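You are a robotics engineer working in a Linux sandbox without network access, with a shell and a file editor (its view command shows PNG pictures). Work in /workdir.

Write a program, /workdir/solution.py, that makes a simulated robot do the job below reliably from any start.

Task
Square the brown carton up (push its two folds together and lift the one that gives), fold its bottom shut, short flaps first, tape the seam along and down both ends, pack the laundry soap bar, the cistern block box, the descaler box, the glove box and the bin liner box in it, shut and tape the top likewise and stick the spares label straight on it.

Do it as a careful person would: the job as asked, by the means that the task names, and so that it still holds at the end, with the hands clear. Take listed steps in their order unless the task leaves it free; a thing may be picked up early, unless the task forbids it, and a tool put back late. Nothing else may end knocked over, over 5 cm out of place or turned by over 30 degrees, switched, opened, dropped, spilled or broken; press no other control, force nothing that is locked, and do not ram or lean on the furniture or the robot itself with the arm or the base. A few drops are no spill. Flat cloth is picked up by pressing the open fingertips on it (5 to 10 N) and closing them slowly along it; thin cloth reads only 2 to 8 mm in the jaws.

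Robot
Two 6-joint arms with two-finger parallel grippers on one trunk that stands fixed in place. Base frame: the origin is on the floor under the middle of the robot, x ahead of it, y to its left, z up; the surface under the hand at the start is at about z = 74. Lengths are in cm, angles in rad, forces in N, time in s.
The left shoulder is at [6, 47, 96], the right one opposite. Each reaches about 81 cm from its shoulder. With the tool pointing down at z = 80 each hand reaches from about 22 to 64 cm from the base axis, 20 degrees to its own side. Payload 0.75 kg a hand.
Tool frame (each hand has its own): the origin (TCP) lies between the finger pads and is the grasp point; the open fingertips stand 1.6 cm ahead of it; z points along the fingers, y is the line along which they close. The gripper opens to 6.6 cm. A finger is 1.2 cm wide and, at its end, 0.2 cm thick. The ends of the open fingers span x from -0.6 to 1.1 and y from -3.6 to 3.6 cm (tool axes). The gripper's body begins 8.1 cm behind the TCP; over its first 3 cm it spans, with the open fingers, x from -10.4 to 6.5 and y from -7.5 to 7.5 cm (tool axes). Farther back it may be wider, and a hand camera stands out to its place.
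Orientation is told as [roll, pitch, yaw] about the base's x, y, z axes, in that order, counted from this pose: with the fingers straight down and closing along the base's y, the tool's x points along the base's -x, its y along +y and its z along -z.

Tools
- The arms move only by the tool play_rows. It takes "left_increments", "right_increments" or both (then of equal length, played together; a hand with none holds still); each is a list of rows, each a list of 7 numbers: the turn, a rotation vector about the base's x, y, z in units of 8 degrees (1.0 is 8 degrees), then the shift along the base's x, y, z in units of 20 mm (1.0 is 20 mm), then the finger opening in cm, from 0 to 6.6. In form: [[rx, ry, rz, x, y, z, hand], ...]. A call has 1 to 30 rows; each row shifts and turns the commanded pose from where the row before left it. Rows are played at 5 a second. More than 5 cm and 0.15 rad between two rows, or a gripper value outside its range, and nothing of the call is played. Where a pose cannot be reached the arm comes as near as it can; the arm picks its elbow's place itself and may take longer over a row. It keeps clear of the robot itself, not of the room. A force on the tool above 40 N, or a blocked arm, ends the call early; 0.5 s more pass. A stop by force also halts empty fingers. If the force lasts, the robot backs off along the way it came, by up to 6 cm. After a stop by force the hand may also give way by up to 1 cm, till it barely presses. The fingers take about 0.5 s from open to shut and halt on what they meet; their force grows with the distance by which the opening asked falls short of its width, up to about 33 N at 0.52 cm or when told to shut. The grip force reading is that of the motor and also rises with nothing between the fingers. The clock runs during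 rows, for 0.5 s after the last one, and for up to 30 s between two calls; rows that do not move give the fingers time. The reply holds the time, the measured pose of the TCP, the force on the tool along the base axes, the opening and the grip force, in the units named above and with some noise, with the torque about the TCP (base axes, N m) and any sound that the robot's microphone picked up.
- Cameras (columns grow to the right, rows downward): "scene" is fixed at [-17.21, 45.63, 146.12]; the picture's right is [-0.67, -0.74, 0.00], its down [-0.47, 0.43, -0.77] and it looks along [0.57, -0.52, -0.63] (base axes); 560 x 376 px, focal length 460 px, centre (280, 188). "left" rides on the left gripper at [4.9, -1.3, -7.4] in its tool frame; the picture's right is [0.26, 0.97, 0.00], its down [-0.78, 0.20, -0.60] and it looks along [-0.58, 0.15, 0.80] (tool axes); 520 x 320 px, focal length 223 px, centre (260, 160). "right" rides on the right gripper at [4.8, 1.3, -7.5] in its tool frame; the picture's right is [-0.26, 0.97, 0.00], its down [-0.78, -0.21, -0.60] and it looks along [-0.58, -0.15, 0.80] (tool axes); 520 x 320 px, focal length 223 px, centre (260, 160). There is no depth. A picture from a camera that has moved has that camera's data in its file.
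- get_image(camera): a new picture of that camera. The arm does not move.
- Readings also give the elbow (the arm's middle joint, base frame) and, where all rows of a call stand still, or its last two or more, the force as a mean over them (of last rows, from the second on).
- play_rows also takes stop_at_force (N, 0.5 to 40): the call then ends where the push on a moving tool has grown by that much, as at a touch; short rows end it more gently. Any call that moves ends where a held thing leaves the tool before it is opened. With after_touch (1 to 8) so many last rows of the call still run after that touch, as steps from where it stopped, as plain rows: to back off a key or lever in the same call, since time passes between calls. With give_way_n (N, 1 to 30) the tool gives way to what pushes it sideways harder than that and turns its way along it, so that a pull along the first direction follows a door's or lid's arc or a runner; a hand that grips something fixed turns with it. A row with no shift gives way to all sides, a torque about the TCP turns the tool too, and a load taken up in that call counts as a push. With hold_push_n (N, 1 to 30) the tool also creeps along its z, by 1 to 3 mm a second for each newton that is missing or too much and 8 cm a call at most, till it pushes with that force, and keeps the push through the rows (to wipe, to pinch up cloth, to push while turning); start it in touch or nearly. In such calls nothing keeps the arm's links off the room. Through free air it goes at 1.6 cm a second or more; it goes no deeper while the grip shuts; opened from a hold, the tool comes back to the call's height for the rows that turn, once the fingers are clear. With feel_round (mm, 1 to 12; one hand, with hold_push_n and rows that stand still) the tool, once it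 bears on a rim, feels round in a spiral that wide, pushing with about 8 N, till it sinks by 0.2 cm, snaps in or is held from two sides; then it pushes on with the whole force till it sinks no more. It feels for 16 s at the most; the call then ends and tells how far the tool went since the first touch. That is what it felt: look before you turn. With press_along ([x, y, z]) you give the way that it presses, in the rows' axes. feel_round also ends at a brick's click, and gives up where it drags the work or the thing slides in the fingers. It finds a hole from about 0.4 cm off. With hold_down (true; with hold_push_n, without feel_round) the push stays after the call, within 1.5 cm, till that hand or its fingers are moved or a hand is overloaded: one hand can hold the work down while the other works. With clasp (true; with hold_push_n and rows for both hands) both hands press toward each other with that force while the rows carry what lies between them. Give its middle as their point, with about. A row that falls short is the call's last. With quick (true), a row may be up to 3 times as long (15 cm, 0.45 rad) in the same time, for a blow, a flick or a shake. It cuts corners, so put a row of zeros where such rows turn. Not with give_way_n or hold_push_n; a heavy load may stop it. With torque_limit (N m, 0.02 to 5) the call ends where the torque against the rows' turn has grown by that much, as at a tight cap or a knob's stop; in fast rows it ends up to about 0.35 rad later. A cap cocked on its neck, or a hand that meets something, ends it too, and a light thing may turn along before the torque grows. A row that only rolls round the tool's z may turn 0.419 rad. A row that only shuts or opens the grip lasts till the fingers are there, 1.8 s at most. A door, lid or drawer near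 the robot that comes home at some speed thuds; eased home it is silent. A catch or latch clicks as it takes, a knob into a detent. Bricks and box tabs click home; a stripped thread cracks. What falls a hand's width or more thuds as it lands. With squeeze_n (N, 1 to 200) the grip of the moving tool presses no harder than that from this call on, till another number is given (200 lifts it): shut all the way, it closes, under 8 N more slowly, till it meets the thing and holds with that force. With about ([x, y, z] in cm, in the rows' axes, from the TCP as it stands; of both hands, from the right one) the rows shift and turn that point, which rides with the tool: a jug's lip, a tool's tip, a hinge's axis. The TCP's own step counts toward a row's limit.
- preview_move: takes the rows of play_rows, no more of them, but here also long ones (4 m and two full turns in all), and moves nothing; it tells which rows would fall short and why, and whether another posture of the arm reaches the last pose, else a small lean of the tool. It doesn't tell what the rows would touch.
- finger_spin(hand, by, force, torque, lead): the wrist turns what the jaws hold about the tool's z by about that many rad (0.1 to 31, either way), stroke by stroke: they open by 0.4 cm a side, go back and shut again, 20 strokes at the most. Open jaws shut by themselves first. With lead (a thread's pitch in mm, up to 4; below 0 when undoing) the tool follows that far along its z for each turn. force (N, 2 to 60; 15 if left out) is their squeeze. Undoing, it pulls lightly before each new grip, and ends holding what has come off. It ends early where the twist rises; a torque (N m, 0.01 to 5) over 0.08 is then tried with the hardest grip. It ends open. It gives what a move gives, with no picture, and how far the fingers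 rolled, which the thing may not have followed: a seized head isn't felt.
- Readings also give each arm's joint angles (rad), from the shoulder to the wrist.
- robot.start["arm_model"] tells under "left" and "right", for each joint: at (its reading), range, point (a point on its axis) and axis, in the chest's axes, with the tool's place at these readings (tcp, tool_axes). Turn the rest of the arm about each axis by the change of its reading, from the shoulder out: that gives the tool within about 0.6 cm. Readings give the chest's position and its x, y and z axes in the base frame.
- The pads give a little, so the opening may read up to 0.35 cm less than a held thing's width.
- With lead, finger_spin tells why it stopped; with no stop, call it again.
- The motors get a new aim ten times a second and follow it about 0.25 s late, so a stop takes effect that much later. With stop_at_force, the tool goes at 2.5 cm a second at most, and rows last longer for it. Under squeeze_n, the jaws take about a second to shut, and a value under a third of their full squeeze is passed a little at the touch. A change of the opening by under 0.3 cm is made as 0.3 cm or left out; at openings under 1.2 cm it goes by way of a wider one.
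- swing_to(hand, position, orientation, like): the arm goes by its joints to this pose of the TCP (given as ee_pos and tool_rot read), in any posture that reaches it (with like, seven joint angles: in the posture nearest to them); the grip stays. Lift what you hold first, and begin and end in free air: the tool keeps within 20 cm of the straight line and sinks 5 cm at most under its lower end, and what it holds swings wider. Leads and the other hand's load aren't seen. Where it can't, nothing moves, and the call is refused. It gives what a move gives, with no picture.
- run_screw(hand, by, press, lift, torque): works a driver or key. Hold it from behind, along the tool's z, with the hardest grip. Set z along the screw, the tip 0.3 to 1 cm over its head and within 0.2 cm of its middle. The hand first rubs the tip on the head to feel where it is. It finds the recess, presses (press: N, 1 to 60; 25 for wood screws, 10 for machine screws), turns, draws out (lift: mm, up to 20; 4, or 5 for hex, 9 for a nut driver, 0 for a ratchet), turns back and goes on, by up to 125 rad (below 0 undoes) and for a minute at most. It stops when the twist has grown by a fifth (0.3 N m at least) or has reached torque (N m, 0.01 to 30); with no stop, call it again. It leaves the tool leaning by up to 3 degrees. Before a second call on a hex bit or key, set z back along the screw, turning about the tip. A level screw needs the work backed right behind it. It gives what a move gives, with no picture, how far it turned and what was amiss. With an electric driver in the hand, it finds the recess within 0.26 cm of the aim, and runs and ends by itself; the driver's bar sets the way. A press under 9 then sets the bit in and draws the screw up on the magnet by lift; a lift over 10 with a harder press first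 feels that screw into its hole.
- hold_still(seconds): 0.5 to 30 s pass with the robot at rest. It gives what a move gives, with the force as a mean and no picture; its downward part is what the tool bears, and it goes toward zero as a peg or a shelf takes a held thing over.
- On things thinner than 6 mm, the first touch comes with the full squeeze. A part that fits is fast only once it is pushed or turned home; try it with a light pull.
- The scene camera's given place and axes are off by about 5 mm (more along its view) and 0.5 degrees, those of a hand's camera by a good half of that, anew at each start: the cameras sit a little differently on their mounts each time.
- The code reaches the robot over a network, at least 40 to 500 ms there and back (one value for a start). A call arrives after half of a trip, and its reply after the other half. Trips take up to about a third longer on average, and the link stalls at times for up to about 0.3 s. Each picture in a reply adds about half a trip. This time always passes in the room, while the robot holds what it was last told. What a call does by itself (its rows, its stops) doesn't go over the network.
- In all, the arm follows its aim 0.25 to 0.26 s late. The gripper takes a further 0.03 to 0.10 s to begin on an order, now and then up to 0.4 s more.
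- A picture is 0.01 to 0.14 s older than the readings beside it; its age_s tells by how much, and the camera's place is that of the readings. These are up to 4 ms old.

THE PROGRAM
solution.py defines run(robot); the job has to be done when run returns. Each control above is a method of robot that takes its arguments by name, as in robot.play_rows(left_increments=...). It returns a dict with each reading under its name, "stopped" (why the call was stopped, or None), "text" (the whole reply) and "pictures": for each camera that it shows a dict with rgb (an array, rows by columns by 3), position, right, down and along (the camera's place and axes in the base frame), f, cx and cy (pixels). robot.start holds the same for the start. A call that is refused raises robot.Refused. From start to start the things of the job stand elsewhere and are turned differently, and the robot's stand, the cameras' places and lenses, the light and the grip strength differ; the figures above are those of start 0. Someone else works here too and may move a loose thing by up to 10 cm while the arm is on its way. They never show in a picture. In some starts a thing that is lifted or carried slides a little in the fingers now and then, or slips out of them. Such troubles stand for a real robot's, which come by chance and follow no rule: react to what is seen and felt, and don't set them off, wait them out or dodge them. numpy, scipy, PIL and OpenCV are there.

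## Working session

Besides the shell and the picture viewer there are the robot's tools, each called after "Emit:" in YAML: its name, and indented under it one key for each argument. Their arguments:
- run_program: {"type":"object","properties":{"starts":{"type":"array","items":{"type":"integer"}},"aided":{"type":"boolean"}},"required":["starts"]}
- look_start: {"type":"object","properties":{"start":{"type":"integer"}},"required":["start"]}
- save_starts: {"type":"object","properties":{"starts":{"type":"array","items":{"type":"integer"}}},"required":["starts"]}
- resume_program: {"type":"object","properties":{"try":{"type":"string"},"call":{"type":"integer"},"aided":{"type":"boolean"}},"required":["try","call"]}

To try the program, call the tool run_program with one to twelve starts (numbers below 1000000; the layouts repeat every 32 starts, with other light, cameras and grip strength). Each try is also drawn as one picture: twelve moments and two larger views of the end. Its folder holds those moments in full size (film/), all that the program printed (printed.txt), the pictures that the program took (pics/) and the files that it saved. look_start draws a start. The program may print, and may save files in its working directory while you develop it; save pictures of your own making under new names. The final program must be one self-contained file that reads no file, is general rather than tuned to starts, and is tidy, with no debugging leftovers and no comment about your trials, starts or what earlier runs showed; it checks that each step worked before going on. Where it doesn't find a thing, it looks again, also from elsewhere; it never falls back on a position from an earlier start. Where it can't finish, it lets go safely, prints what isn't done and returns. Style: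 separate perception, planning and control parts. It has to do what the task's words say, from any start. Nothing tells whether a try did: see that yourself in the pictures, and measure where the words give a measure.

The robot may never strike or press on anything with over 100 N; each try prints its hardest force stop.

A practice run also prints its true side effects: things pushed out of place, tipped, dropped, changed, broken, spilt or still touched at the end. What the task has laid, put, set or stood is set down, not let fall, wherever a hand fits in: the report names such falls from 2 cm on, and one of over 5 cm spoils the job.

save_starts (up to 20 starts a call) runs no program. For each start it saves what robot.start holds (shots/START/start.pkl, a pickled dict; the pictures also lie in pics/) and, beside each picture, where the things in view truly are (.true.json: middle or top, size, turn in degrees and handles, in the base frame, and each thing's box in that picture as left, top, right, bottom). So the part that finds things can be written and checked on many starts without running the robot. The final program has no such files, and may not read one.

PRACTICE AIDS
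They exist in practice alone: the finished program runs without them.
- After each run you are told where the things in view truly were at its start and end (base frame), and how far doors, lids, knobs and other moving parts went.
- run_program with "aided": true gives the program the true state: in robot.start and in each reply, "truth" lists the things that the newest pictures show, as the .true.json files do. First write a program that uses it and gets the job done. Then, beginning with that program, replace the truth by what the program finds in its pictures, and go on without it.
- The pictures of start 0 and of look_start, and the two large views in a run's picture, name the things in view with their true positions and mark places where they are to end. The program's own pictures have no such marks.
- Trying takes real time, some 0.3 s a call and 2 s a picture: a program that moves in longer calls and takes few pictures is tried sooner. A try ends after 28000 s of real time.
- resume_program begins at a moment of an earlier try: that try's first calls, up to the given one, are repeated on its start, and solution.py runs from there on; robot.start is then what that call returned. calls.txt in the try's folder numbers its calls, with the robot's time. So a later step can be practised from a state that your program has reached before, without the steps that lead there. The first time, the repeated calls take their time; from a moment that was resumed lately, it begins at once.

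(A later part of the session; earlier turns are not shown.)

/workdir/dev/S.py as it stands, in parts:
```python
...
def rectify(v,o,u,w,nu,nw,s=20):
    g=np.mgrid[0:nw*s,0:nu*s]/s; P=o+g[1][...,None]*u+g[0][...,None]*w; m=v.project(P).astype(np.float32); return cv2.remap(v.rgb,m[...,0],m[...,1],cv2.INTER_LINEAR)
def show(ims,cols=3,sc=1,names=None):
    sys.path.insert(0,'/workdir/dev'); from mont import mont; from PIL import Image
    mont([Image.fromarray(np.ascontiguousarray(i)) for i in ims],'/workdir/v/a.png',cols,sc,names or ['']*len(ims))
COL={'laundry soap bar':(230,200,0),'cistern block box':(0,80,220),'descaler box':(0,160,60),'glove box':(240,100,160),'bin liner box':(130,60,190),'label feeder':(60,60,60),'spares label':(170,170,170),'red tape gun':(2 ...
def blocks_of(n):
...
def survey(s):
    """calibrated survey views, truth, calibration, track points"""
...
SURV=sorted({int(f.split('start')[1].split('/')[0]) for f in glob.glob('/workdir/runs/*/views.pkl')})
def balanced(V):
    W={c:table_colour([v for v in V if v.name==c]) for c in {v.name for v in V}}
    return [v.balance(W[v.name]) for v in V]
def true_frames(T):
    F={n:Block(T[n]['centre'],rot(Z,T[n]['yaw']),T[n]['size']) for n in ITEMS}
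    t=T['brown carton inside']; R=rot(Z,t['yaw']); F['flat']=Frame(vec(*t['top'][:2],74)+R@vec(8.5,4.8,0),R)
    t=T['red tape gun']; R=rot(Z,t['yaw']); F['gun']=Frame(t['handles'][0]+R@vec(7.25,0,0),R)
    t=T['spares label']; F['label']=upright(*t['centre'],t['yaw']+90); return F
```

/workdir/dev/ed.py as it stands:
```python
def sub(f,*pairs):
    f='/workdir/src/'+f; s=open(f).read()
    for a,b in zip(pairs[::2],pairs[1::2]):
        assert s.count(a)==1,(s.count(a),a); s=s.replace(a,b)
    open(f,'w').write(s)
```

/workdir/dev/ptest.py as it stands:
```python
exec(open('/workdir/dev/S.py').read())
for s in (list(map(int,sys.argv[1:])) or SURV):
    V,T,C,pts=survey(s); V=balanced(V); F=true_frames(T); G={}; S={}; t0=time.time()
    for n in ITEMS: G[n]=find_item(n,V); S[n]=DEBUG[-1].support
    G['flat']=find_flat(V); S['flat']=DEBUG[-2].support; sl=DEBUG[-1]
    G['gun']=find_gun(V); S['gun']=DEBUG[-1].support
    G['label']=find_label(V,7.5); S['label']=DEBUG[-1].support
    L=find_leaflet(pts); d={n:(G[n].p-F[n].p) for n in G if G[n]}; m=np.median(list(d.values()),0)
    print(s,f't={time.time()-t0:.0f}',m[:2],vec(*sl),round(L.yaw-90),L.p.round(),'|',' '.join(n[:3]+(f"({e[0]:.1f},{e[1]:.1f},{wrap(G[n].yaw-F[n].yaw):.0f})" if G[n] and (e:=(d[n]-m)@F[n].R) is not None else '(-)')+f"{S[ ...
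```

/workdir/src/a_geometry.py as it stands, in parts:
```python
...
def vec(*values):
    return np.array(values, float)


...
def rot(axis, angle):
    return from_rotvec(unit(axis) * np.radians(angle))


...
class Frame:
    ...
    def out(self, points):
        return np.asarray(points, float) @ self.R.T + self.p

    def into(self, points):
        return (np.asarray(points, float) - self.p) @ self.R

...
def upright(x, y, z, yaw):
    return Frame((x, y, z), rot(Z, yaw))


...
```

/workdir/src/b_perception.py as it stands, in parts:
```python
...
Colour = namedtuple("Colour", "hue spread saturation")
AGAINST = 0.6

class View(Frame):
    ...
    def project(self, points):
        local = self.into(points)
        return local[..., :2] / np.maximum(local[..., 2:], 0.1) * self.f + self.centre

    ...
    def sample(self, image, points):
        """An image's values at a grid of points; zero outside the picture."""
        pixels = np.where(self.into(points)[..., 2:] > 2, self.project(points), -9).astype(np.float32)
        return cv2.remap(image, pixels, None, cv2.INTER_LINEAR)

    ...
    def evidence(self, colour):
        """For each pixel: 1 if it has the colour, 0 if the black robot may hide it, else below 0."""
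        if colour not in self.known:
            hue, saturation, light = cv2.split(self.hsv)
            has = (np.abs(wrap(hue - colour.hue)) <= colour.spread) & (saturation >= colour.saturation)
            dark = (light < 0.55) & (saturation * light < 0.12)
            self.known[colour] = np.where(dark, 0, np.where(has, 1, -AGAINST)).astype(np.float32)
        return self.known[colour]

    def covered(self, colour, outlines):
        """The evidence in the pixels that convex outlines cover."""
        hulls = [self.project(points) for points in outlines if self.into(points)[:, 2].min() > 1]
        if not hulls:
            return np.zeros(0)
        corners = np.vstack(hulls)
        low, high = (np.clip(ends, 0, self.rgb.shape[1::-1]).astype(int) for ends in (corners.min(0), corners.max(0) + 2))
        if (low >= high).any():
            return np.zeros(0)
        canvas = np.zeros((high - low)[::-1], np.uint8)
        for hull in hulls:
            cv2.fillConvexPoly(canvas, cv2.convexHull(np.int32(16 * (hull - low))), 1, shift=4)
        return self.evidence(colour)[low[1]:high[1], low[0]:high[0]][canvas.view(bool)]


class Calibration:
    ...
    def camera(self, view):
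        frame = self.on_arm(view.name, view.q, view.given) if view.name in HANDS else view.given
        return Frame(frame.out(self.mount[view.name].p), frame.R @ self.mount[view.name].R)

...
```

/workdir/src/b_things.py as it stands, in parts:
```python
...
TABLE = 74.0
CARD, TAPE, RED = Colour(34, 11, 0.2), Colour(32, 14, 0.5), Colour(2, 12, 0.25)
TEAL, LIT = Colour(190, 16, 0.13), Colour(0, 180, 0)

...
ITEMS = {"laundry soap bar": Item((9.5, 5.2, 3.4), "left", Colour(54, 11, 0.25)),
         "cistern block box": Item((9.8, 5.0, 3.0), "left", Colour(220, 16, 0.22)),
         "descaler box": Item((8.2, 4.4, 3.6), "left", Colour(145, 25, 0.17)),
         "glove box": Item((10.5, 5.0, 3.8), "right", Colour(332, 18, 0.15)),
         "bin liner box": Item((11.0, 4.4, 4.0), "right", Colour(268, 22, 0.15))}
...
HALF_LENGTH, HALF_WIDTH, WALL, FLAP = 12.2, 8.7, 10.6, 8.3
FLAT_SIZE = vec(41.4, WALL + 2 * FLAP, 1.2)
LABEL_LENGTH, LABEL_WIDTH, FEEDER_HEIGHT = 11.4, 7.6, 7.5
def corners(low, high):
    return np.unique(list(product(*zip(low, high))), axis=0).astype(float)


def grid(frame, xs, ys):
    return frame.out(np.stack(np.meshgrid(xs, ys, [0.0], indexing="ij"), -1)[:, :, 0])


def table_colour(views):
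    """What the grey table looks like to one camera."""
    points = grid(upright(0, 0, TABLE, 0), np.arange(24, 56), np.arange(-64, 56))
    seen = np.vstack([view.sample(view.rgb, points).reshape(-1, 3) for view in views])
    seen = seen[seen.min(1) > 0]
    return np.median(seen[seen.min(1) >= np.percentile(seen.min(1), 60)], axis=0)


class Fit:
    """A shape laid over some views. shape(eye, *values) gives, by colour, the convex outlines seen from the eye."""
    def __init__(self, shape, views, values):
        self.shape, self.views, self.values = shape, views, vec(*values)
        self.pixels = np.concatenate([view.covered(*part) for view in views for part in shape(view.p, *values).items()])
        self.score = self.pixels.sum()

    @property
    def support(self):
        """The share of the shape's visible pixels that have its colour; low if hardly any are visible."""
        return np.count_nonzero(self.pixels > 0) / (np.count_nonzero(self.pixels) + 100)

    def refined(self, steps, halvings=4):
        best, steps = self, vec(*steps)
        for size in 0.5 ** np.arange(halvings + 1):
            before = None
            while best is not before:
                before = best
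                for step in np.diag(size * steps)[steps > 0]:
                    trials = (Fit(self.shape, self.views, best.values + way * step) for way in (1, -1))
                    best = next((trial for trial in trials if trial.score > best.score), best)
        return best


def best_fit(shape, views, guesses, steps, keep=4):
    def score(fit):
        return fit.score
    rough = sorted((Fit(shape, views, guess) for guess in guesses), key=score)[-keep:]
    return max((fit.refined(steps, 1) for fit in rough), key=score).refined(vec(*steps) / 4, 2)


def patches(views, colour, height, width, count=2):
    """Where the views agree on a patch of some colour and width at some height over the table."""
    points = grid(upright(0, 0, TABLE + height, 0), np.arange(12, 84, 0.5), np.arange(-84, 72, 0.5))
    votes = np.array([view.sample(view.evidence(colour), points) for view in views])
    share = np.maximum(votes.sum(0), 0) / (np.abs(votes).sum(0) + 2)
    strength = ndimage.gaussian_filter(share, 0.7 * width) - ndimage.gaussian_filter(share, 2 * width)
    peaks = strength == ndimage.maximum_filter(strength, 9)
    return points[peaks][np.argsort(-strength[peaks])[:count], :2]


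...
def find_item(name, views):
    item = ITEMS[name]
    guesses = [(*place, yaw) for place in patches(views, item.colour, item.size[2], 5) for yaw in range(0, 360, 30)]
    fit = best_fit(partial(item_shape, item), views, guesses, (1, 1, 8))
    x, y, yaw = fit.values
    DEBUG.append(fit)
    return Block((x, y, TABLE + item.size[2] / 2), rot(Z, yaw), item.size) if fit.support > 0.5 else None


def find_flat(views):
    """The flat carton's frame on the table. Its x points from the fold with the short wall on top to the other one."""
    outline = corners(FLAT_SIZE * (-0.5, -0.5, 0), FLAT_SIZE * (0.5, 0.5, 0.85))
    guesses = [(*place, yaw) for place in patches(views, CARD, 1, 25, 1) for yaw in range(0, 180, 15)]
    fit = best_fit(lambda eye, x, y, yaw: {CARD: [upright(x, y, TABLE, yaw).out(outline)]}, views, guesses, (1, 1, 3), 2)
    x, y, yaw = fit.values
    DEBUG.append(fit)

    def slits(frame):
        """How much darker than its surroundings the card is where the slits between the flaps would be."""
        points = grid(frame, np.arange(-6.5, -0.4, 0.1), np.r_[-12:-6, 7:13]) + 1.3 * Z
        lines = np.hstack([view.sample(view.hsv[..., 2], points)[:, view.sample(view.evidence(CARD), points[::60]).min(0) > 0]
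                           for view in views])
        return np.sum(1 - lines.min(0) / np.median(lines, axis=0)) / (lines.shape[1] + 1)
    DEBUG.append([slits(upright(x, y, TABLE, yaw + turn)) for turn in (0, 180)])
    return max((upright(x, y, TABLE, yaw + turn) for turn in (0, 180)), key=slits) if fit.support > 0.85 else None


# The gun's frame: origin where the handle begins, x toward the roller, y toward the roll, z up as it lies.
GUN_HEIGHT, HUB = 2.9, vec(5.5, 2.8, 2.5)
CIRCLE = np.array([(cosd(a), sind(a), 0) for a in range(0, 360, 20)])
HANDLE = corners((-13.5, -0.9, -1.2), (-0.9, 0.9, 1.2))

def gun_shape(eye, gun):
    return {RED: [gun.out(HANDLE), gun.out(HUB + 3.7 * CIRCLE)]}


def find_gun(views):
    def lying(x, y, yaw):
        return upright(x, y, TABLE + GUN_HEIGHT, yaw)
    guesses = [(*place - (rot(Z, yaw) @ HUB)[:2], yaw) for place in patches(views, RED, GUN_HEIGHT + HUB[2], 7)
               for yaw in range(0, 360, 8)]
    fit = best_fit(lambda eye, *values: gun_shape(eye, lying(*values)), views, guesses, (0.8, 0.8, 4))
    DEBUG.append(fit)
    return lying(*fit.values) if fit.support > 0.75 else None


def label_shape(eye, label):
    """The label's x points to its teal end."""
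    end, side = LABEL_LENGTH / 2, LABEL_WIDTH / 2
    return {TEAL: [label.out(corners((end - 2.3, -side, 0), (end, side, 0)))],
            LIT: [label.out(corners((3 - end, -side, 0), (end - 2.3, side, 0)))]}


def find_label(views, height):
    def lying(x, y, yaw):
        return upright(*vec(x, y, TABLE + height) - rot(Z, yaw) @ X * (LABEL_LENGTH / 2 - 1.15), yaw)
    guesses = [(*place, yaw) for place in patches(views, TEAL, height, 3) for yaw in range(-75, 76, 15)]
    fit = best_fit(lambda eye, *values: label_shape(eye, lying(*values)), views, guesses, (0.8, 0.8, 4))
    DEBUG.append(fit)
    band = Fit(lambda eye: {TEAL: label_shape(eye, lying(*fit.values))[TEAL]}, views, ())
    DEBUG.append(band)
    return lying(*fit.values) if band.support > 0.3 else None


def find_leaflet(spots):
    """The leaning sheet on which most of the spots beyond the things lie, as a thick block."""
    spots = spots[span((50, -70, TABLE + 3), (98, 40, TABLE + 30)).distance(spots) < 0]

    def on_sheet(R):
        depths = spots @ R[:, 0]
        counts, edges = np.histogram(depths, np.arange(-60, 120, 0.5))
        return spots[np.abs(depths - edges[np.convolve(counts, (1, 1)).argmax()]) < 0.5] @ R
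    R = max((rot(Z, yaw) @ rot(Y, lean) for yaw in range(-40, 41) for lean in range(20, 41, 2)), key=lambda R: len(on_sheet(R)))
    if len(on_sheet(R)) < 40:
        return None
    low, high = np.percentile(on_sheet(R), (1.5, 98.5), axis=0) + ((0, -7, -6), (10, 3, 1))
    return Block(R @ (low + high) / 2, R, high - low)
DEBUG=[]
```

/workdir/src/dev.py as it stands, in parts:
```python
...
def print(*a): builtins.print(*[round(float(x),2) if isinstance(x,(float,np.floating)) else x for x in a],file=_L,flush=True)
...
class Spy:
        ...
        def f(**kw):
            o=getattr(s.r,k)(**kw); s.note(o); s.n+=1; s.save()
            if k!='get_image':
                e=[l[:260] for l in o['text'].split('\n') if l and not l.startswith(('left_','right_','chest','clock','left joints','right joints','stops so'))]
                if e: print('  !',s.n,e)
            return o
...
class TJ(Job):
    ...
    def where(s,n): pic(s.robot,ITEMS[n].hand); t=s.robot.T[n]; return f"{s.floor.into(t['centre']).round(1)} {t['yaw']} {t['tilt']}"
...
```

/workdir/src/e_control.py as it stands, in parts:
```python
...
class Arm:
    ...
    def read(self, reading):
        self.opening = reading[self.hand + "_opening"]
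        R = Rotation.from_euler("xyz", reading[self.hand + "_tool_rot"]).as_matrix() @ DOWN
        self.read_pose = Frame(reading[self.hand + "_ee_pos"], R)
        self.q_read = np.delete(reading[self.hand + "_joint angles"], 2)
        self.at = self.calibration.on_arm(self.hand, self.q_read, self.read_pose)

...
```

```bash
cd /workdir && PYTHONPATH=dev python3 - <<'E'
from ed import sub
sub('b_perception.py','''            self.known[colour] = np.where(dark, 0, np.where(has, 1, -AGAINST)).astype(np.float32)
''','''            has = cv2.morphologyEx(np.uint8(has & ~dark), cv2.MORPH_CLOSE, np.ones((5, 5)))
            self.known[colour] = cv2.GaussianBlur(np.float32(np.where(has, 1, -AGAINST * ~dark)), (0, 0), 1.5)
''','AGAINST = 0.6','AGAINST = 0.8')
sub('b_things.py','''        return np.count_nonzero(self.pixels > 0) / (np.count_nonzero(self.pixels) + 100)''','''        return np.count_nonzero(self.pixels > 0.2) / (np.count_nonzero(np.abs(self.pixels) > 0.2) + 60)''',
'''        self.score = self.pixels.sum()
''','''        self.score = self.pixels.sum()
''','''    votes = np.array([view.sample(view.evidence(colour), points) for view in views])
    share = np.maximum(votes.sum(0), 0) / (np.abs(votes).sum(0) + 2)''','''    votes = np.array([view.sample(view.evidence(colour), points) * steepness(view, points) ** 3 for view in views])
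    share = np.maximum(votes, 0).sum(0) / (np.abs(votes).sum(0) + 0.5)''','''def patches(''','''def steepness(view, points):
    return (view.p - points)[..., 2] / np.linalg.norm(view.p - points, axis=-1)


def patches(''')
E
python3 - <<'E'
exec(open('/workdir/dev/S.py').read())
ims=[];nm=[]
for s,c,z in ((8,ITEMS['descaler box'].colour,3.6),(20,ITEMS['descaler box'].colour,3.6),(16,ITEMS['laundry soap bar'].colour,3.4),(29,ITEMS['cistern block box'].colour,3),(29,TEAL,7.5),(8,TEAL,7.5),(16,CARD,1),(8,CARD,1)):
    V,T,C,pts=survey(s); V=balanced(V); P=grid(upright(0,0,74+z,0),np.arange(12,84,.5),np.arange(-84,72,.5))
    votes=np.array([v.sample(v.evidence(c),P)*steepness(v,P)**3 for v in V]); sh=np.maximum(votes,0).sum(0)/(abs(votes).sum(0)+.5)
    ims.append(np.dstack([np.uint8(255*sh[::-1,::-1])]*3)); nm.append(f'{s} {c}')
show(ims,2,2,nm)
for s in SURV[::2]:
    V,T,C,pts=survey(s); V=balanced(V); F=true_frames(T); f=F['flat']
    a=Fit(lambda e,x,y,w,L,W,H:{CARD:[upright(x,y,74,w).out(corners((-L/2,-W/2,0),(L/2,W/2,H)))]},V,(*f.p[:2],f.yaw,41.4,27.2,1)).refined((.4,.4,1,.4,.4,.3),3)
    g=F['gun']; U=[v for v in V if steepness(v,g.p)>.6]
    b=Fit(lambda e,x,y,u0,u1,w,hx,hy,hz,r:(lambda G:{RED:[G.out(corners((u0,-w,-1.2),(u1,w,1.2))),G.out(vec(hx,hy,hz)+r*CIRCLE)]})(upright(x,y,76.9,g.yaw)),U,(*g.p[:2]+a.values[:2]-f.p[:2],-13.5,-.9,.9,*HUB,3.7)).refined((0,.2)+(.3,)*7,2)
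    print(s,a.values-(*f.p[:2],f.yaw,0,0,0),b.values[2:])
E
```

```text
3 [-0.4  -0.15  0.5  40.45 27.6   0.74] [-12.75  -0.     1.05   6.03   2.65   2.27   3.55]
8 [ 0.2  -0.25  0.25 40.35 27.55  0.85] [-13.2   -0.08   1.12   5.58   2.65   2.58   3.55]
13 [ 0.15 -0.2   0.62 40.6  28.    0.85] [-13.05  -0.15   1.12   5.65   2.73   2.65   3.55]
17 [ 0.1  -0.1   1.25 40.45 27.85  0.92] [-12.9    0.15   1.05   5.95   2.8    2.5    3.55]
25 [-0.35  0.1  -0.88 41.1  27.45  1.11] [-12.52   0.37   1.12   6.25   2.58   2.43   3.62]
31 [ 0.6  -0.1   0.88 40.65 27.65  0.96] [-13.2   -0.82   1.05   5.58   2.8    2.65   3.62]
```

View /workdir/v/a.png

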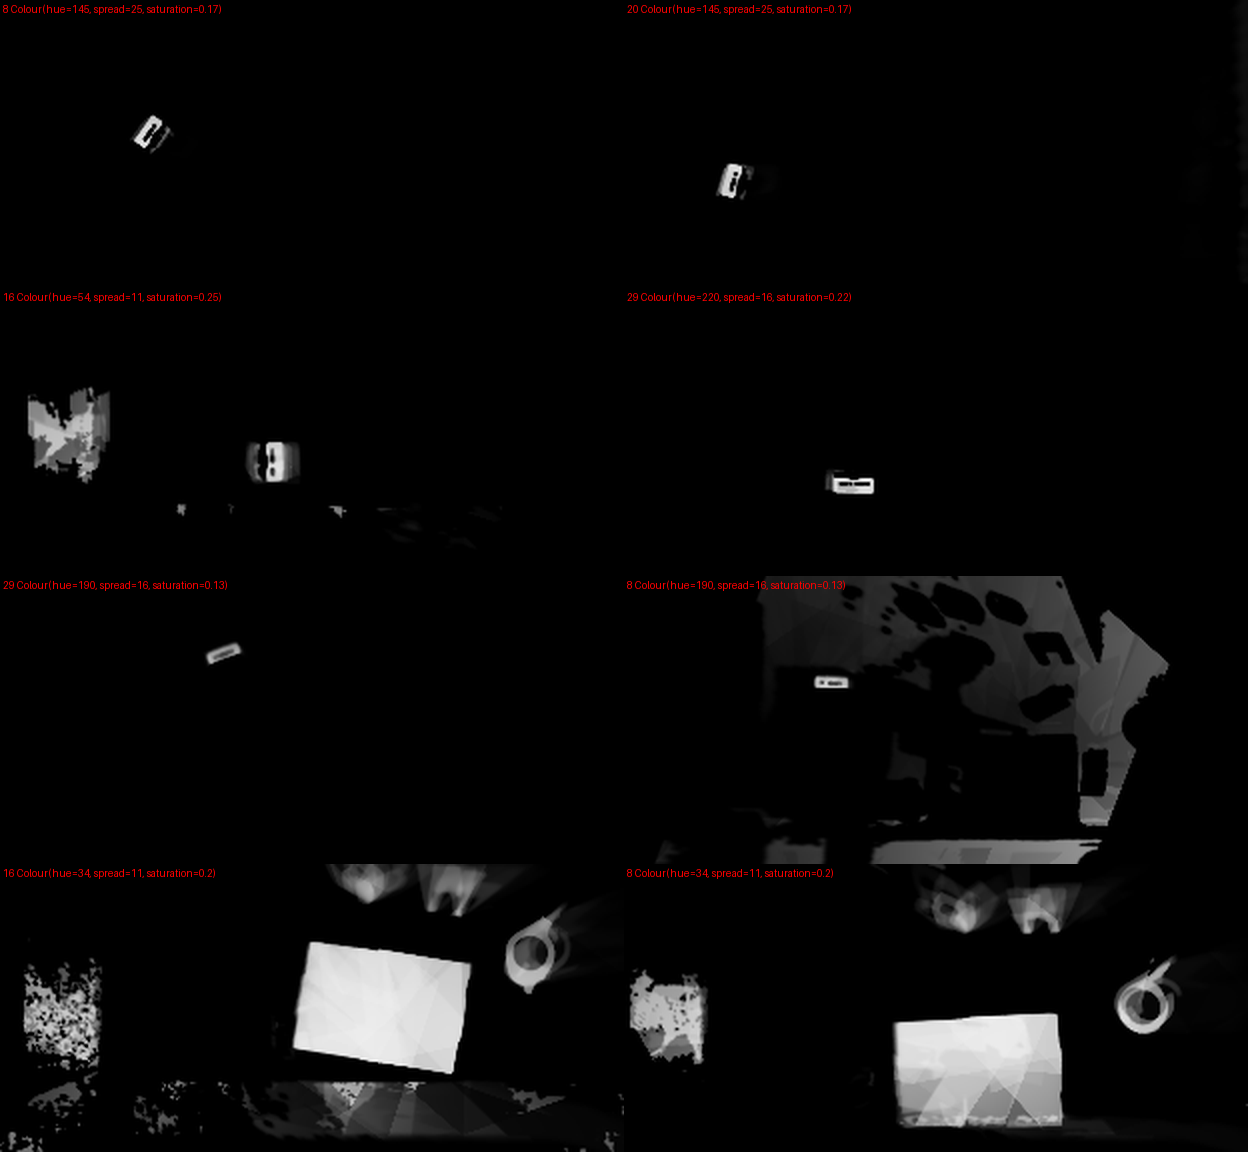

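```bash
cd /workdir && PYTHONPATH=dev python3 - <<'E'
from ed import sub
sub('b_things.py','''    return np.median(seen[seen.min(1) >= np.percentile(seen.min(1), 60)], axis=0)''','''    return np.median(seen[seen[:, 2] >= 0.8 * np.percentile(seen[:, 2], 92)], axis=0)''',
'''    strength = ndimage.gaussian_filter(share, 0.7 * width) - ndimage.gaussian_filter(share, 2 * width)
    peaks = strength == ndimage.maximum_filter(strength, 9)
    return points[peaks][np.argsort(-strength[peaks])[:count], :2]
''','''    middle, around = (ndimage.gaussian_filter(share, size * width, mode="constant") for size in (0.6, 2.4))
    return points.reshape(-1, 3)[np.argmax(middle - 2 * around)]


def from_above(views, place):
    """The views that look down on a place most steeply."""
    least = 0.7 * max(steepness(view, place) for view in views)
    return [view for view in views if steepness(view, place) > least]
''','def patches(views, colour, height, width, count=2):','def patch(views, colour, height, width):',
'FLAT_SIZE = vec(41.4, WALL + 2 * FLAP, 1.2)','FLAT_SIZE = vec(40.7, 27.7, 1.0)','(0.5, 0.5, 0.85)','(0.5, 0.5, 0.9)',
'''    guesses = [(*place, yaw) for place in patches(views, item.colour, item.size[2], 5) for yaw in range(0, 360, 30)]
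    fit = best_fit(partial(item_shape, item), views, guesses, (1, 1, 8))''','''    place = patch(views, item.colour, item.size[2], 5)
    guesses = [(*upright(*place, yaw).out(-0.5 * Y)[:2], yaw) for yaw in range(0, 360, 30)]
    fit = best_fit(partial(item_shape, item), from_above(views, place), guesses, (1, 1, 8), 8)''',
'''    guesses = [(*place, yaw) for place in patches(views, CARD, 1, 25, 1) for yaw in range(0, 180, 15)]
''','''    place = patch(views, CARD, 1, 25)
    views, guesses = from_above(views, place), [(*place[:2], yaw) for yaw in range(0, 180, 15)]
''','HUB = 2.9, vec(5.5, 2.8, 2.5)','HUB = 2.9, vec(5.7, 2.7, 2.5)','corners((-13.5, -0.9, -1.2), (-0.9, 0.9, 1.2))','corners((-13.1, -1.05, -1.2), (-0.1, 1.05, 1.2))','3.7 * CIRCLE','3.6 * CIRCLE',
'''    guesses = [(*place - (rot(Z, yaw) @ HUB)[:2], yaw) for place in patches(views, RED, GUN_HEIGHT + HUB[2], 7)
               for yaw in range(0, 360, 8)]
    fit = best_fit(lambda eye, *values: gun_shape(eye, lying(*values)), views, guesses, (0.8, 0.8, 4))''','''    place = patch(views, RED, GUN_HEIGHT + HUB[2], 7)
    fit = best_fit(lambda eye, *values: gun_shape(eye, lying(*values)), from_above(views, place),
                   [(*upright(*place, yaw).out(-HUB)[:2], yaw) for yaw in range(0, 360, 8)], (0.8, 0.8, 4))''',
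'''    guesses = [(*place, yaw) for place in patches(views, TEAL, height, 3) for yaw in range(-75, 76, 15)]
''','''    place = patch(views, TEAL, height, 3)
    views, guesses = from_above(views, place), [(*place[:2], yaw) for yaw in range(-75, 76, 15)]
''')
E
export OMP_NUM_THREADS=1 OPENBLAS_NUM_THREADS=1; python3 dev/ptest.py 3 5 8 10 13 16 > /tmp/a & python3 dev/ptest.py 17 20 25 29 31 >/tmp/b; wait; cat /tmp/a /tmp/b
```

```text
3 t=2 [-0.42 -0.09] [0.1  0.55] -82 [73. -8. 84.] | lau(.0,.0,0)81 cis(-.1,.0,0)88 des(-.1,-.1,0)69 glo(.2,.0,0)74 bin(-.2,-.1,-0)85 fla(.0,-.1,1)99 gun(.2,.0,-0)98 lab(.0,.0,-2)90
5 t=3 [-0.69  0.01] [0.05 0.46] -102 [79. -7. 84.] | lau(.1,-.1,0)73 cis(.0,-.2,0)75 des(-.2,-.2,0)70 glo(.0,-.1,-1)79 bin(-.1,-.1,0)78 fla(.0,.0,-0)99 gun(.0,.0,-0)98 lab(.2,.0,1)84
8 t=3 [ 0.29 -0.12] [0.12 0.5 ] -88 [ 76. -22.  84.] | lau(.1,.1,0)84 cis(-.1,-.1,0)79 des(.0,.0,0)74 glo(.2,.0,0)90 bin(.0,.0,0)87 fla(.1,.2,-1)98 gun(-.2,-.1,-0)99 lab(.0,.1,0)79
10 t=2 [-0.26  0.04] [0.05 0.54] -98 [ 74. -27.  84.] | lau(.1,-.1,0)72 cis(.0,.1,1)74 des(.1,-.2,0)69 glo(-.1,.0,0)93 bin(.1,.0,0)87 fla(.0,.0,0)99 gun(.0,.1,-0)99 lab(1.3,.2,19)83
13 t=3 [ 0.25 -0.19] [0.04 0.49] -82 [84. -5. 84.] | lau(.0,-.1,-1)80 cis(.1,.0,0)81 des(.0,-.2,-0)75 glo(.0,.0,0)85 bin(-.1,.0,0)73 fla(.1,.0,2)98 gun(.0,-.1,0)98 lab(.7,.2,14)81
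16 t=3 [ 0.05 -0.37] [0.04 0.49] -97 [ 83. -30.  84.] | lau(-.1,-.2,-1)81 cis(-.3,.1,0)82 des(.2,.0,-0)73 glo(-.1,-.3,1)81 bin(-.3,-.2,-1)71 fla(-.3,-.1,0)99 gun(-.3,-.1,-0)98 lab(.3,-.1,-0)71
17 t=3 [ 0.14 -0.03] [0.04 0.42] -72 [ 77. -18.  84.] | lau(-.1,.1,1)82 cis(-.1,.0,-2)85 des(-.1,.0,2)63 glo(.0,-.1,1)65 bin(.1,.1,-0)76 fla(.0,.0,1)99 gun(.2,.1,1)99 lab(1.8,.1,-2)98
20 t=3 [0.49 0.03] [0.06 0.56] -93 [78. -3. 85.] | lau(-.2,-.1,1)88 cis(.1,.2,0)71 des(-.2,-.2,1)84 glo(.0,.0,0)84 bin(.4,.0,1)77 fla(.1,.1,1)100 gun(.1,-.1,-0)98 lab(.1,.1,-2)79
25 t=3 [0.31 0.03] [0.07 0.59] -89 [ 75. -16.  84.] | lau(.1,.0,0)87 cis(.0,-.2,1)72 des(-.1,-.1,-1)52 glo(-.1,-.1,0)89 bin(-.2,-.1,0)80 fla(.3,-.2,-1)100 gun(-.1,.0,0)99 lab(.1,-.1,0)78
29 t=3 [ 0.33 -0.45] [0.03 0.56] -92 [ 73. -18.  84.] | lau(.0,.0,0)82 cis(.0,-.1,0)71 des(-.1,-.1,0)79 glo(-.2,-.1,0)70 bin(-.2,-.1,0)87 fla(.1,.2,2)98 gun(-.1,.1,-1)98 lab(-)0
31 t=3 [ 0.62 -0.08] [0.09 0.63] -87 [ 79. -18.  84.] | lau(.0,-.3,1)79 cis(.0,.0,0)82 des(.1,-.2,0)82 glo(-.2,-.1,-1)82 bin(-.1,-.1,-0)82 fla(.1,.2,-1)99 gun(-.1,.0,0)99 lab(.1,.2,-1)86
```

```bash
cd /workdir && PYTHONPATH=dev python3 - <<'E'
from ed import sub
s=open('src/b_things.py').read(); i=s.index('def label_shape'); j=s.index('def find_leaflet')
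s=s[:i]+'''def label_shape(label, ground):
    """The label, whose x points to its teal end, and a margin of what it lies on."""
    end, side = LABEL_LENGTH / 2, LABEL_WIDTH / 2
    parts = {TEAL: [((end - 2.3, -side, 0), (end, side, 0))], LIT: [((-2, -side, 0), (end, side, 0))],
             ground: [((-2, way * side, 0), (end, way * (side + 1.6), 0)) for way in (1, -1)]
             + [((end, -side, 0), (end + 2, side, 0))]}
    return {colour: [label.out(corners(*ends)) for ends in outlines] for colour, outlines in parts.items()}


def find_label(views, height=FEEDER_HEIGHT, ground=BLACK):
    def lying(x, y, yaw):
        return upright(*vec(x, y, TABLE + height) - rot(Z, yaw) @ X * (LABEL_LENGTH / 2 - 1.15), yaw)
    place = patch(views, TEAL, height, 3)
    views, guesses = from_above(views, place), [(*place[:2], yaw) for yaw in range(-72, 73, 12)]
    label = lying(*best_fit(lambda eye, *values: label_shape(lying(*values), ground), views, guesses, (0.8, 0.8, 4)).values)
    band = Fit(lambda eye: {TEAL: label_shape(label, ground)[TEAL]}, views, ())
    DEBUG.append(band)
    return label if band.support > 0.3 else None


'''+s[j:]
open('src/b_things.py','w').write(s)
sub('b_things.py','TEAL, LIT = Colour(190, 16, 0.13), Colour(0, 180, 0)','TEAL, LIT, BLACK = Colour(190, 16, 0.15), Colour(0, 180, 0), Colour(0, -1, 0)')
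sub('b_perception.py','np.ones((5, 5))','np.ones((7, 7))')
E
export OMP_NUM_THREADS=1 OPENBLAS_NUM_THREADS=1; python3 dev/ptest.py 3 5 8 10 13 16 > /tmp/a & python3 dev/ptest.py 17 20 25 29 31 >/tmp/b; wait; cat /tmp/a /tmp/b | sed 's/t=.*|//'; python3 - <<'E'
exec(open('/workdir/dev/S.py').read())
V,T,C,pts=survey(29); V=balanced(V); print(patch(V,TEAL,7.5,3),T['spares label']['centre'])
for s in SURV:
    V,T,C,pts=survey(s); V=balanced(V); print(s,[np.median([v.hsv[...,1][(v.hsv[...,2]>.8)&(v.hsv[...,1]<.2)].mean() for v in V if v.name==c]).round(2).item() for c in ('left','right','scene')][:2],end=' ')
E
```

```text
3  lau(.0,.0,0)85 cis(-.1,.0,0)92 des(-.1,-.1,0)74 glo(.3,.0,0)78 bin(-.2,-.1,-0)90 fla(.0,.0,1)99 gun(.3,.0,-0)98 lab(.0,.0,0)91
5  lau(.1,-.1,1)75 cis(.0,-.2,0)81 des(-.1,-.2,0)75 glo(.0,-.1,-1)82 bin(-.1,-.1,0)82 fla(.0,-.1,-0)99 gun(-.1,.0,-0)98 lab(.2,.1,1)83
8  lau(.1,.0,0)87 cis(-.1,-.1,-1)85 des(.0,.0,-1)79 glo(.2,.0,0)93 bin(-.1,.0,0)91 fla(.0,.2,-1)99 gun(-.1,-.1,-0)99 lab(.0,.0,2)75
10  lau(.2,1.6,-180)64 cis(.0,.0,1)77 des(.1,-.2,0)73 glo(.0,-.1,0)96 bin(.1,.0,0)89 fla(.1,.0,0)99 gun(.0,.0,-0)99 lab(.1,.1,0)80
13  lau(.0,-.1,-1)84 cis(.1,.0,0)86 des(.0,-.2,-0)80 glo(.0,.0,0)90 bin(-.1,.0,0)78 fla(.1,.0,2)98 gun(.0,-.1,0)98 lab(.3,.1,2)89
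16  lau(-.1,-.2,-1)87 cis(-.3,.1,0)87 des(.2,.0,-0)75 glo(-.1,-.3,1)83 bin(-.3,-.2,-1)75 fla(-.3,-.1,0)99 gun(-.3,-.1,-0)98 lab(.4,-.1,-2)70
17  lau(-.1,.1,1)84 cis(-.1,.0,-2)91 des(-.2,.0,2)68 glo(-.1,.0,0)67 bin(.1,.1,-0)79 fla(.0,.1,1)99 gun(.2,.1,1)99 lab(.1,.0,2)78
20  lau(-.2,-.1,-0)90 cis(.1,.2,0)77 des(-.2,-.2,1)87 glo(.0,.0,0)86 bin(.3,-.1,1)85 fla(.2,.1,1)100 gun(.1,-.1,-0)98 lab(.1,.1,3)81
25  lau(.2,.0,0)90 cis(-.1,-.2,0)74 des(.0,.0,1)54 glo(.0,.0,-1)91 bin(-.2,-.1,0)83 fla(.3,-.2,-1)100 gun(-.1,.0,0)99 lab(.2,.0,1)83
29  lau(.0,.0,0)85 cis(.0,-.1,-0)75 des(-.1,-.1,0)84 glo(-.2,-.1,0)74 bin(-.2,-.1,0)89 fla(.1,.2,2)98 gun(-.2,.1,-1)98 lab(.1,.1,2)95
31  lau(.1,-.4,0)88 cis(.0,.0,0)85 des(.1,-.2,0)87 glo(-.1,-.1,-1)86 bin(.0,-.1,-0)86 fla(.2,.2,-1)99 gun(-.1,.0,0)99 lab(.1,.1,3)89
[63.5 18.5 81.5] [59.5, 14.8, 81.5]
3 [0.029999999329447746, 0.029999999329447746] 5 [0.029999999329447746, 0.029999999329447746] 8 [0.019999999552965164, 0.019999999552965164] 10 [0.019999999552965164, 0.029999999329447746] 13 [0.019999999552965164, 0.029999999329447746] 16 [0.029999999329447746, 0.029999999329447746] 17 [0.019999999552965164, 0.029999999329447746] 20 [0.019999999552965164, 0.019999999552965164] 25 [0.029999999329447746, 0.029999999329447746] 29 [0.029999999329447746, 0.029999999329447746] 31 [0.029999999329447746, 0.029999999329447746] 
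```

```bash
cd /workdir && PYTHONPATH=dev python3 - <<'E'
from ed import sub
s=open('src/b_things.py').read(); i=s.index('    def refined'); j=s.index('def steepness')
s=s[:i]+'''    def refined(self, steps, fineness=0.05):
        steps = vec(*steps)
        found = optimize.minimize(lambda u: -Fit(self.shape, self.views, self.values + u * steps).score, 0 * steps,
                                  method="Nelder-Mead", options={"initial_simplex": np.eye(len(steps) + 1, len(steps)),
                                                                 "xatol": fineness, "fatol": np.inf})
        return Fit(self.shape, self.views, self.values + found.x * steps)


def best_fit(shape, views, guesses, steps, keep=4):
    def score(fit):
        return fit.score
    rough = sorted((Fit(shape, views, guess) for guess in guesses), key=score)[-keep:]
    return max((fit.refined(steps, 0.15) for fit in rough), key=score).refined(-0.5 * vec(*steps))


'''+s[j:]
open('src/b_things.py','w').write(s)
E
export OMP_NUM_THREADS=1 OPENBLAS_NUM_THREADS=1; python3 dev/ptest.py 3 5 8 10 13 16 > /tmp/a & python3 dev/ptest.py 17 20 25 29 31 >/tmp/b; wait; cat /tmp/a /tmp/b | sed 's/\[.*|//'
```

```text
3 t=3  lau(-.1,-.1,1)85 cis(-.1,.0,0)92 des(.0,.0,0)75 glo(.2,.1,0)78 bin(-.2,-.1,1)90 fla(.0,.0,1)99 gun(.2,.0,-0)98 lab(.0,.0,-0)91
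5 t=4  lau(.1,-.1,1)76 cis(.0,-.2,-0)81 des(-.1,-.1,-0)75 glo(.0,-.1,-0)82 bin(-.1,-.1,-0)83 fla(.0,-.2,0)99 gun(-.1,.0,-0)99 lab(.2,.0,-0)84
8 t=4  lau(.0,.0,-0)87 cis(-.1,-.1,-0)85 des(.0,.0,-0)79 glo(.2,.0,-0)93 bin(-.1,.0,0)91 fla(-.1,.0,-0)99 gun(-.2,-.1,-0)99 lab(-.1,.1,-0)76
10 t=3  lau(.0,-.1,0)74 cis(.0,.0,0)77 des(.0,-.3,-2)73 glo(.0,-.1,1)96 bin(.1,.0,0)89 fla(.1,.0,0)99 gun(.0,.1,-0)99 lab(.2,.1,-1)80
13 t=4  lau(.0,-.1,-0)84 cis(.0,.0,0)87 des(.0,-.2,0)80 glo(-.1,.0,-0)90 bin(-.1,.0,0)78 fla(.0,.0,1)98 gun(.0,-.1,-0)98 lab(.2,.2,1)89
16 t=4  lau(.1,-.2,-1)87 cis(-.2,.0,0)87 des(.1,.0,-0)75 glo(-.3,-.2,0)84 bin(-.4,-.2,-1)75 fla(-.8,.2,2)98 gun(-.5,-.1,-0)98 lab(.2,-.1,-2)70
17 t=4  lau(-.1,.1,1)84 cis(-.1,.0,-2)91 des(-.2,-.1,1)68 glo(-.1,-.1,1)66 bin(.2,.0,-0)79 fla(.0,.1,2)99 gun(.2,.1,1)99 lab(.1,.0,0)78
20 t=4  lau(-.2,-.1,0)90 cis(.1,.1,-1)77 des(-.1,-.1,1)87 glo(-.1,.0,0)87 bin(.3,-.1,1)85 fla(.1,.1,1)100 gun(.1,-.1,-1)98 lab(.1,.0,-0)81
25 t=4  lau(.2,.0,0)90 cis(.0,-.3,1)74 des(.0,-.1,-0)54 glo(-.1,-.1,-0)92 bin(-.1,-.1,0)83 fla(.3,-.2,-1)100 gun(-.1,.0,-0)99 lab(.2,.0,-0)83
29 t=4  lau(.0,.0,0)85 cis(.0,-.1,-0)75 des(-.1,-.1,-0)84 glo(-.2,-.1,0)74 bin(-.2,-.1,1)89 fla(.0,.0,3)98 gun(-.2,.2,-1)99 lab(.0,.0,0)95
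31 t=4  lau(.0,-.3,-0)88 cis(.1,.0,-0)85 des(.1,-.2,1)87 glo(-.1,-.1,-0)86 bin(.0,-.1,-1)86 fla(.1,.3,-1)99 gun(.0,.0,0)99 lab(.2,.1,-1)90
```

```bash
cd /workdir && cat >> dev/S.py <<'E'
def overlay(fit,views=None,col=(0,0,255)):
    ims=[]
    for v in views or fit.views:
        im=v.rgb.copy()
        for c,O in fit.shape(v.p,*fit.values).items():
            for o in O:
                if v.into(o)[:,2].min()>1: cv2.polylines(im,[cv2.convexHull(np.int32(16*v.project(o)))],True,col,1,cv2.LINE_AA,4)
        ims.append(im if v.name=='scene' else im[::-1,::-1])
    return ims
E
python3 - <<'E'
exec(open('/workdir/dev/S.py').read())
V,T,C,pts=survey(29); V=balanced(V); f=find_flat(V); fit=DEBUG[-2]
for d in range(-5,3): print(d,round(Fit(fit.shape,fit.views,fit.values+(0,0,d)).score-fit.score),[round(Fit(fit.shape,[v],fit.values+(0,0,d)).score-Fit(fit.shape,[v],fit.values).score) for v in fit.views])
show(overlay(fit)[-9:],3,.9)
E
```

```text
-5 -20396 [-420, -25, 123, 267, -15, -246, 119, -320, -19883, 4]
-4 -18264 [-90, 2, 254, 604, 375, 119, 402, -148, -19883, 100]
-3 -17021 [149, 20, 295, 777, 584, 304, 566, -12, -19883, 180]
-2 -17102 [221, 29, 242, 736, 502, 330, 500, 71, -19883, 151]
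-1 -18175 [176, 25, 137, 418, 281, 205, 297, 70, -19883, 100]
0 0 [0, 0, 0, 0, 0, 0, 0, 0, 0, 0]
1 -2318 [-219, -24, -188, -491, -371, -230, -353, -144, -194, -104]
2 -5036 [-472, -61, -532, -983, -769, -494, -709, -323, -440, -252]
```

View /workdir/v/a.png

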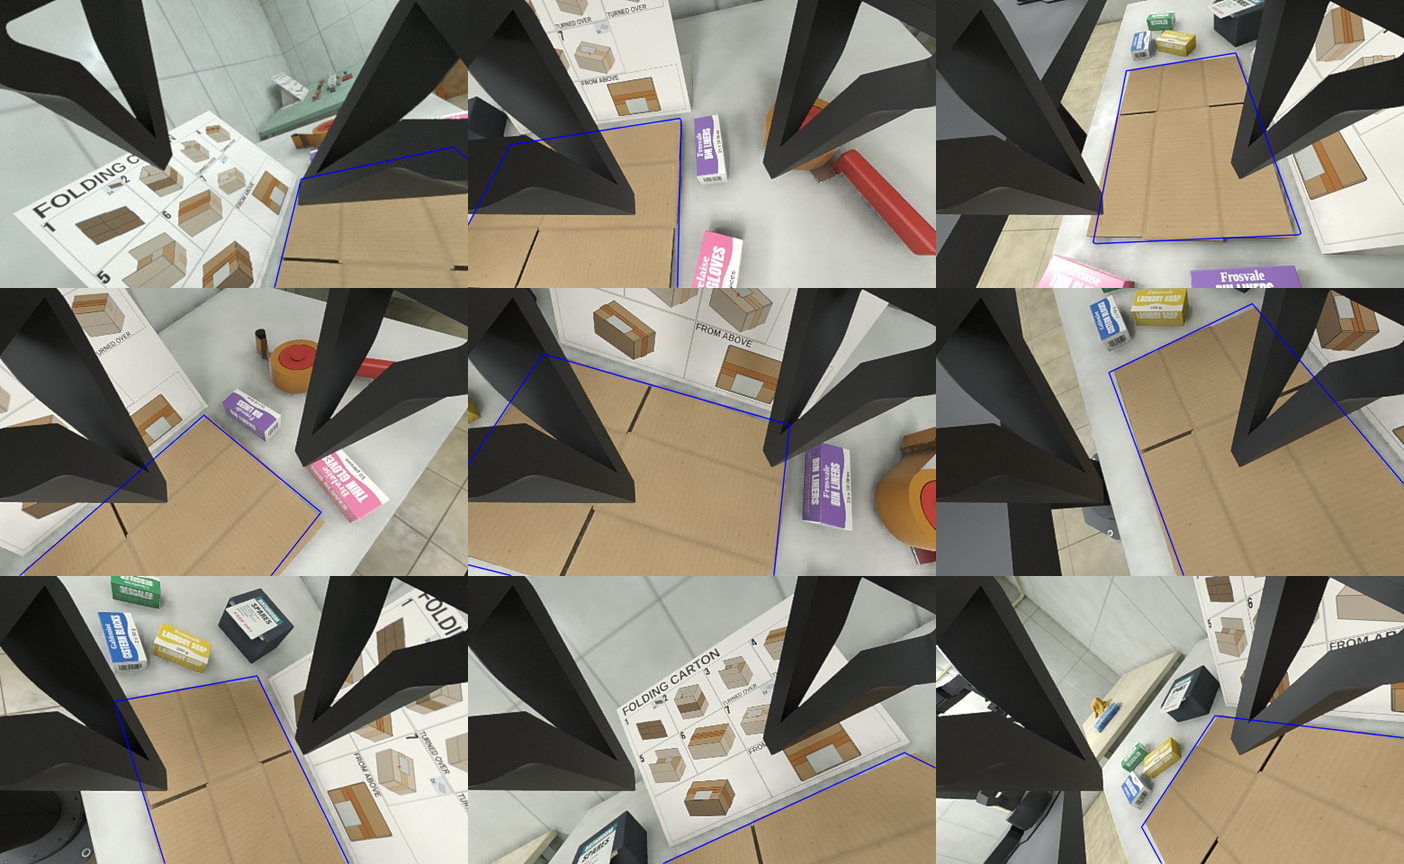

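```bash
cd /workdir && PYTHONPATH=dev python3 - <<'E'
from ed import sub
sub('b_perception.py','''    def covered(self, colour, outlines):
        """The evidence in the pixels that convex outlines cover."""
        hulls = [self.project(points) for points in outlines if self.into(points)[:, 2].min() > 1]
''','''    def ahead(self, points):
        """The corners of that part of a convex solid which is ahead of the camera."""
        depth = self.into(points)[:, 2:] - 1.5
        front = depth[:, 0] > 0
        cuts = [points[front] + (p - points[front]) * depth[front] / (depth[front] - d)
                for p, d in zip(points[~front], depth[~front])]
        return np.vstack([points[front], *cuts])

    def covered(self, colour, outlines):
        """The evidence in the pixels that convex outlines cover."""
        hulls = [self.project(points) for points in map(self.ahead, outlines) if len(points)]
''')
E
export OMP_NUM_THREADS=1 OPENBLAS_NUM_THREADS=1; python3 dev/ptest.py 3 5 8 10 13 16 > /tmp/a & python3 dev/ptest.py 17 20 25 29 31 >/tmp/b; wait; cat /tmp/a /tmp/b | grep -o 'fla[^ ]*' | xargs; python3 - <<'E'
exec(open('/workdir/dev/S.py').read())
ims=[];nm=[]
for s,k in ((25,3),(25,6),(25,14),(25,17),(8,6),(8,17)):
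    V,T,C,pts=survey(s); v=V[k]; y0=-20 if v.name=='left' else -30
    im=rectify(v,vec(17.7,y0,88),Y,-Z,50,22,12); im[(88-83)*12]=im[(88-74)*12]=(255,0,0); ims.append(np.uint8(255*(im/255)**.6)); nm.append(f'{s} {k} {v.p.round()}')
show(ims,2,1,nm)
E
```

```text
fla(.0,.0,1)99 fla(.0,-.2,1)99 fla(.2,-.1,0)99 fla(.1,.0,0)99 fla(.1,.0,1)99 fla(.1,-.1,-0)100 fla(.0,.1,1)99 fla(.1,.2,1)100 fla(.3,-.2,-1)100 fla(.2,.0,0)99 fla(.0,.0,1)100
```

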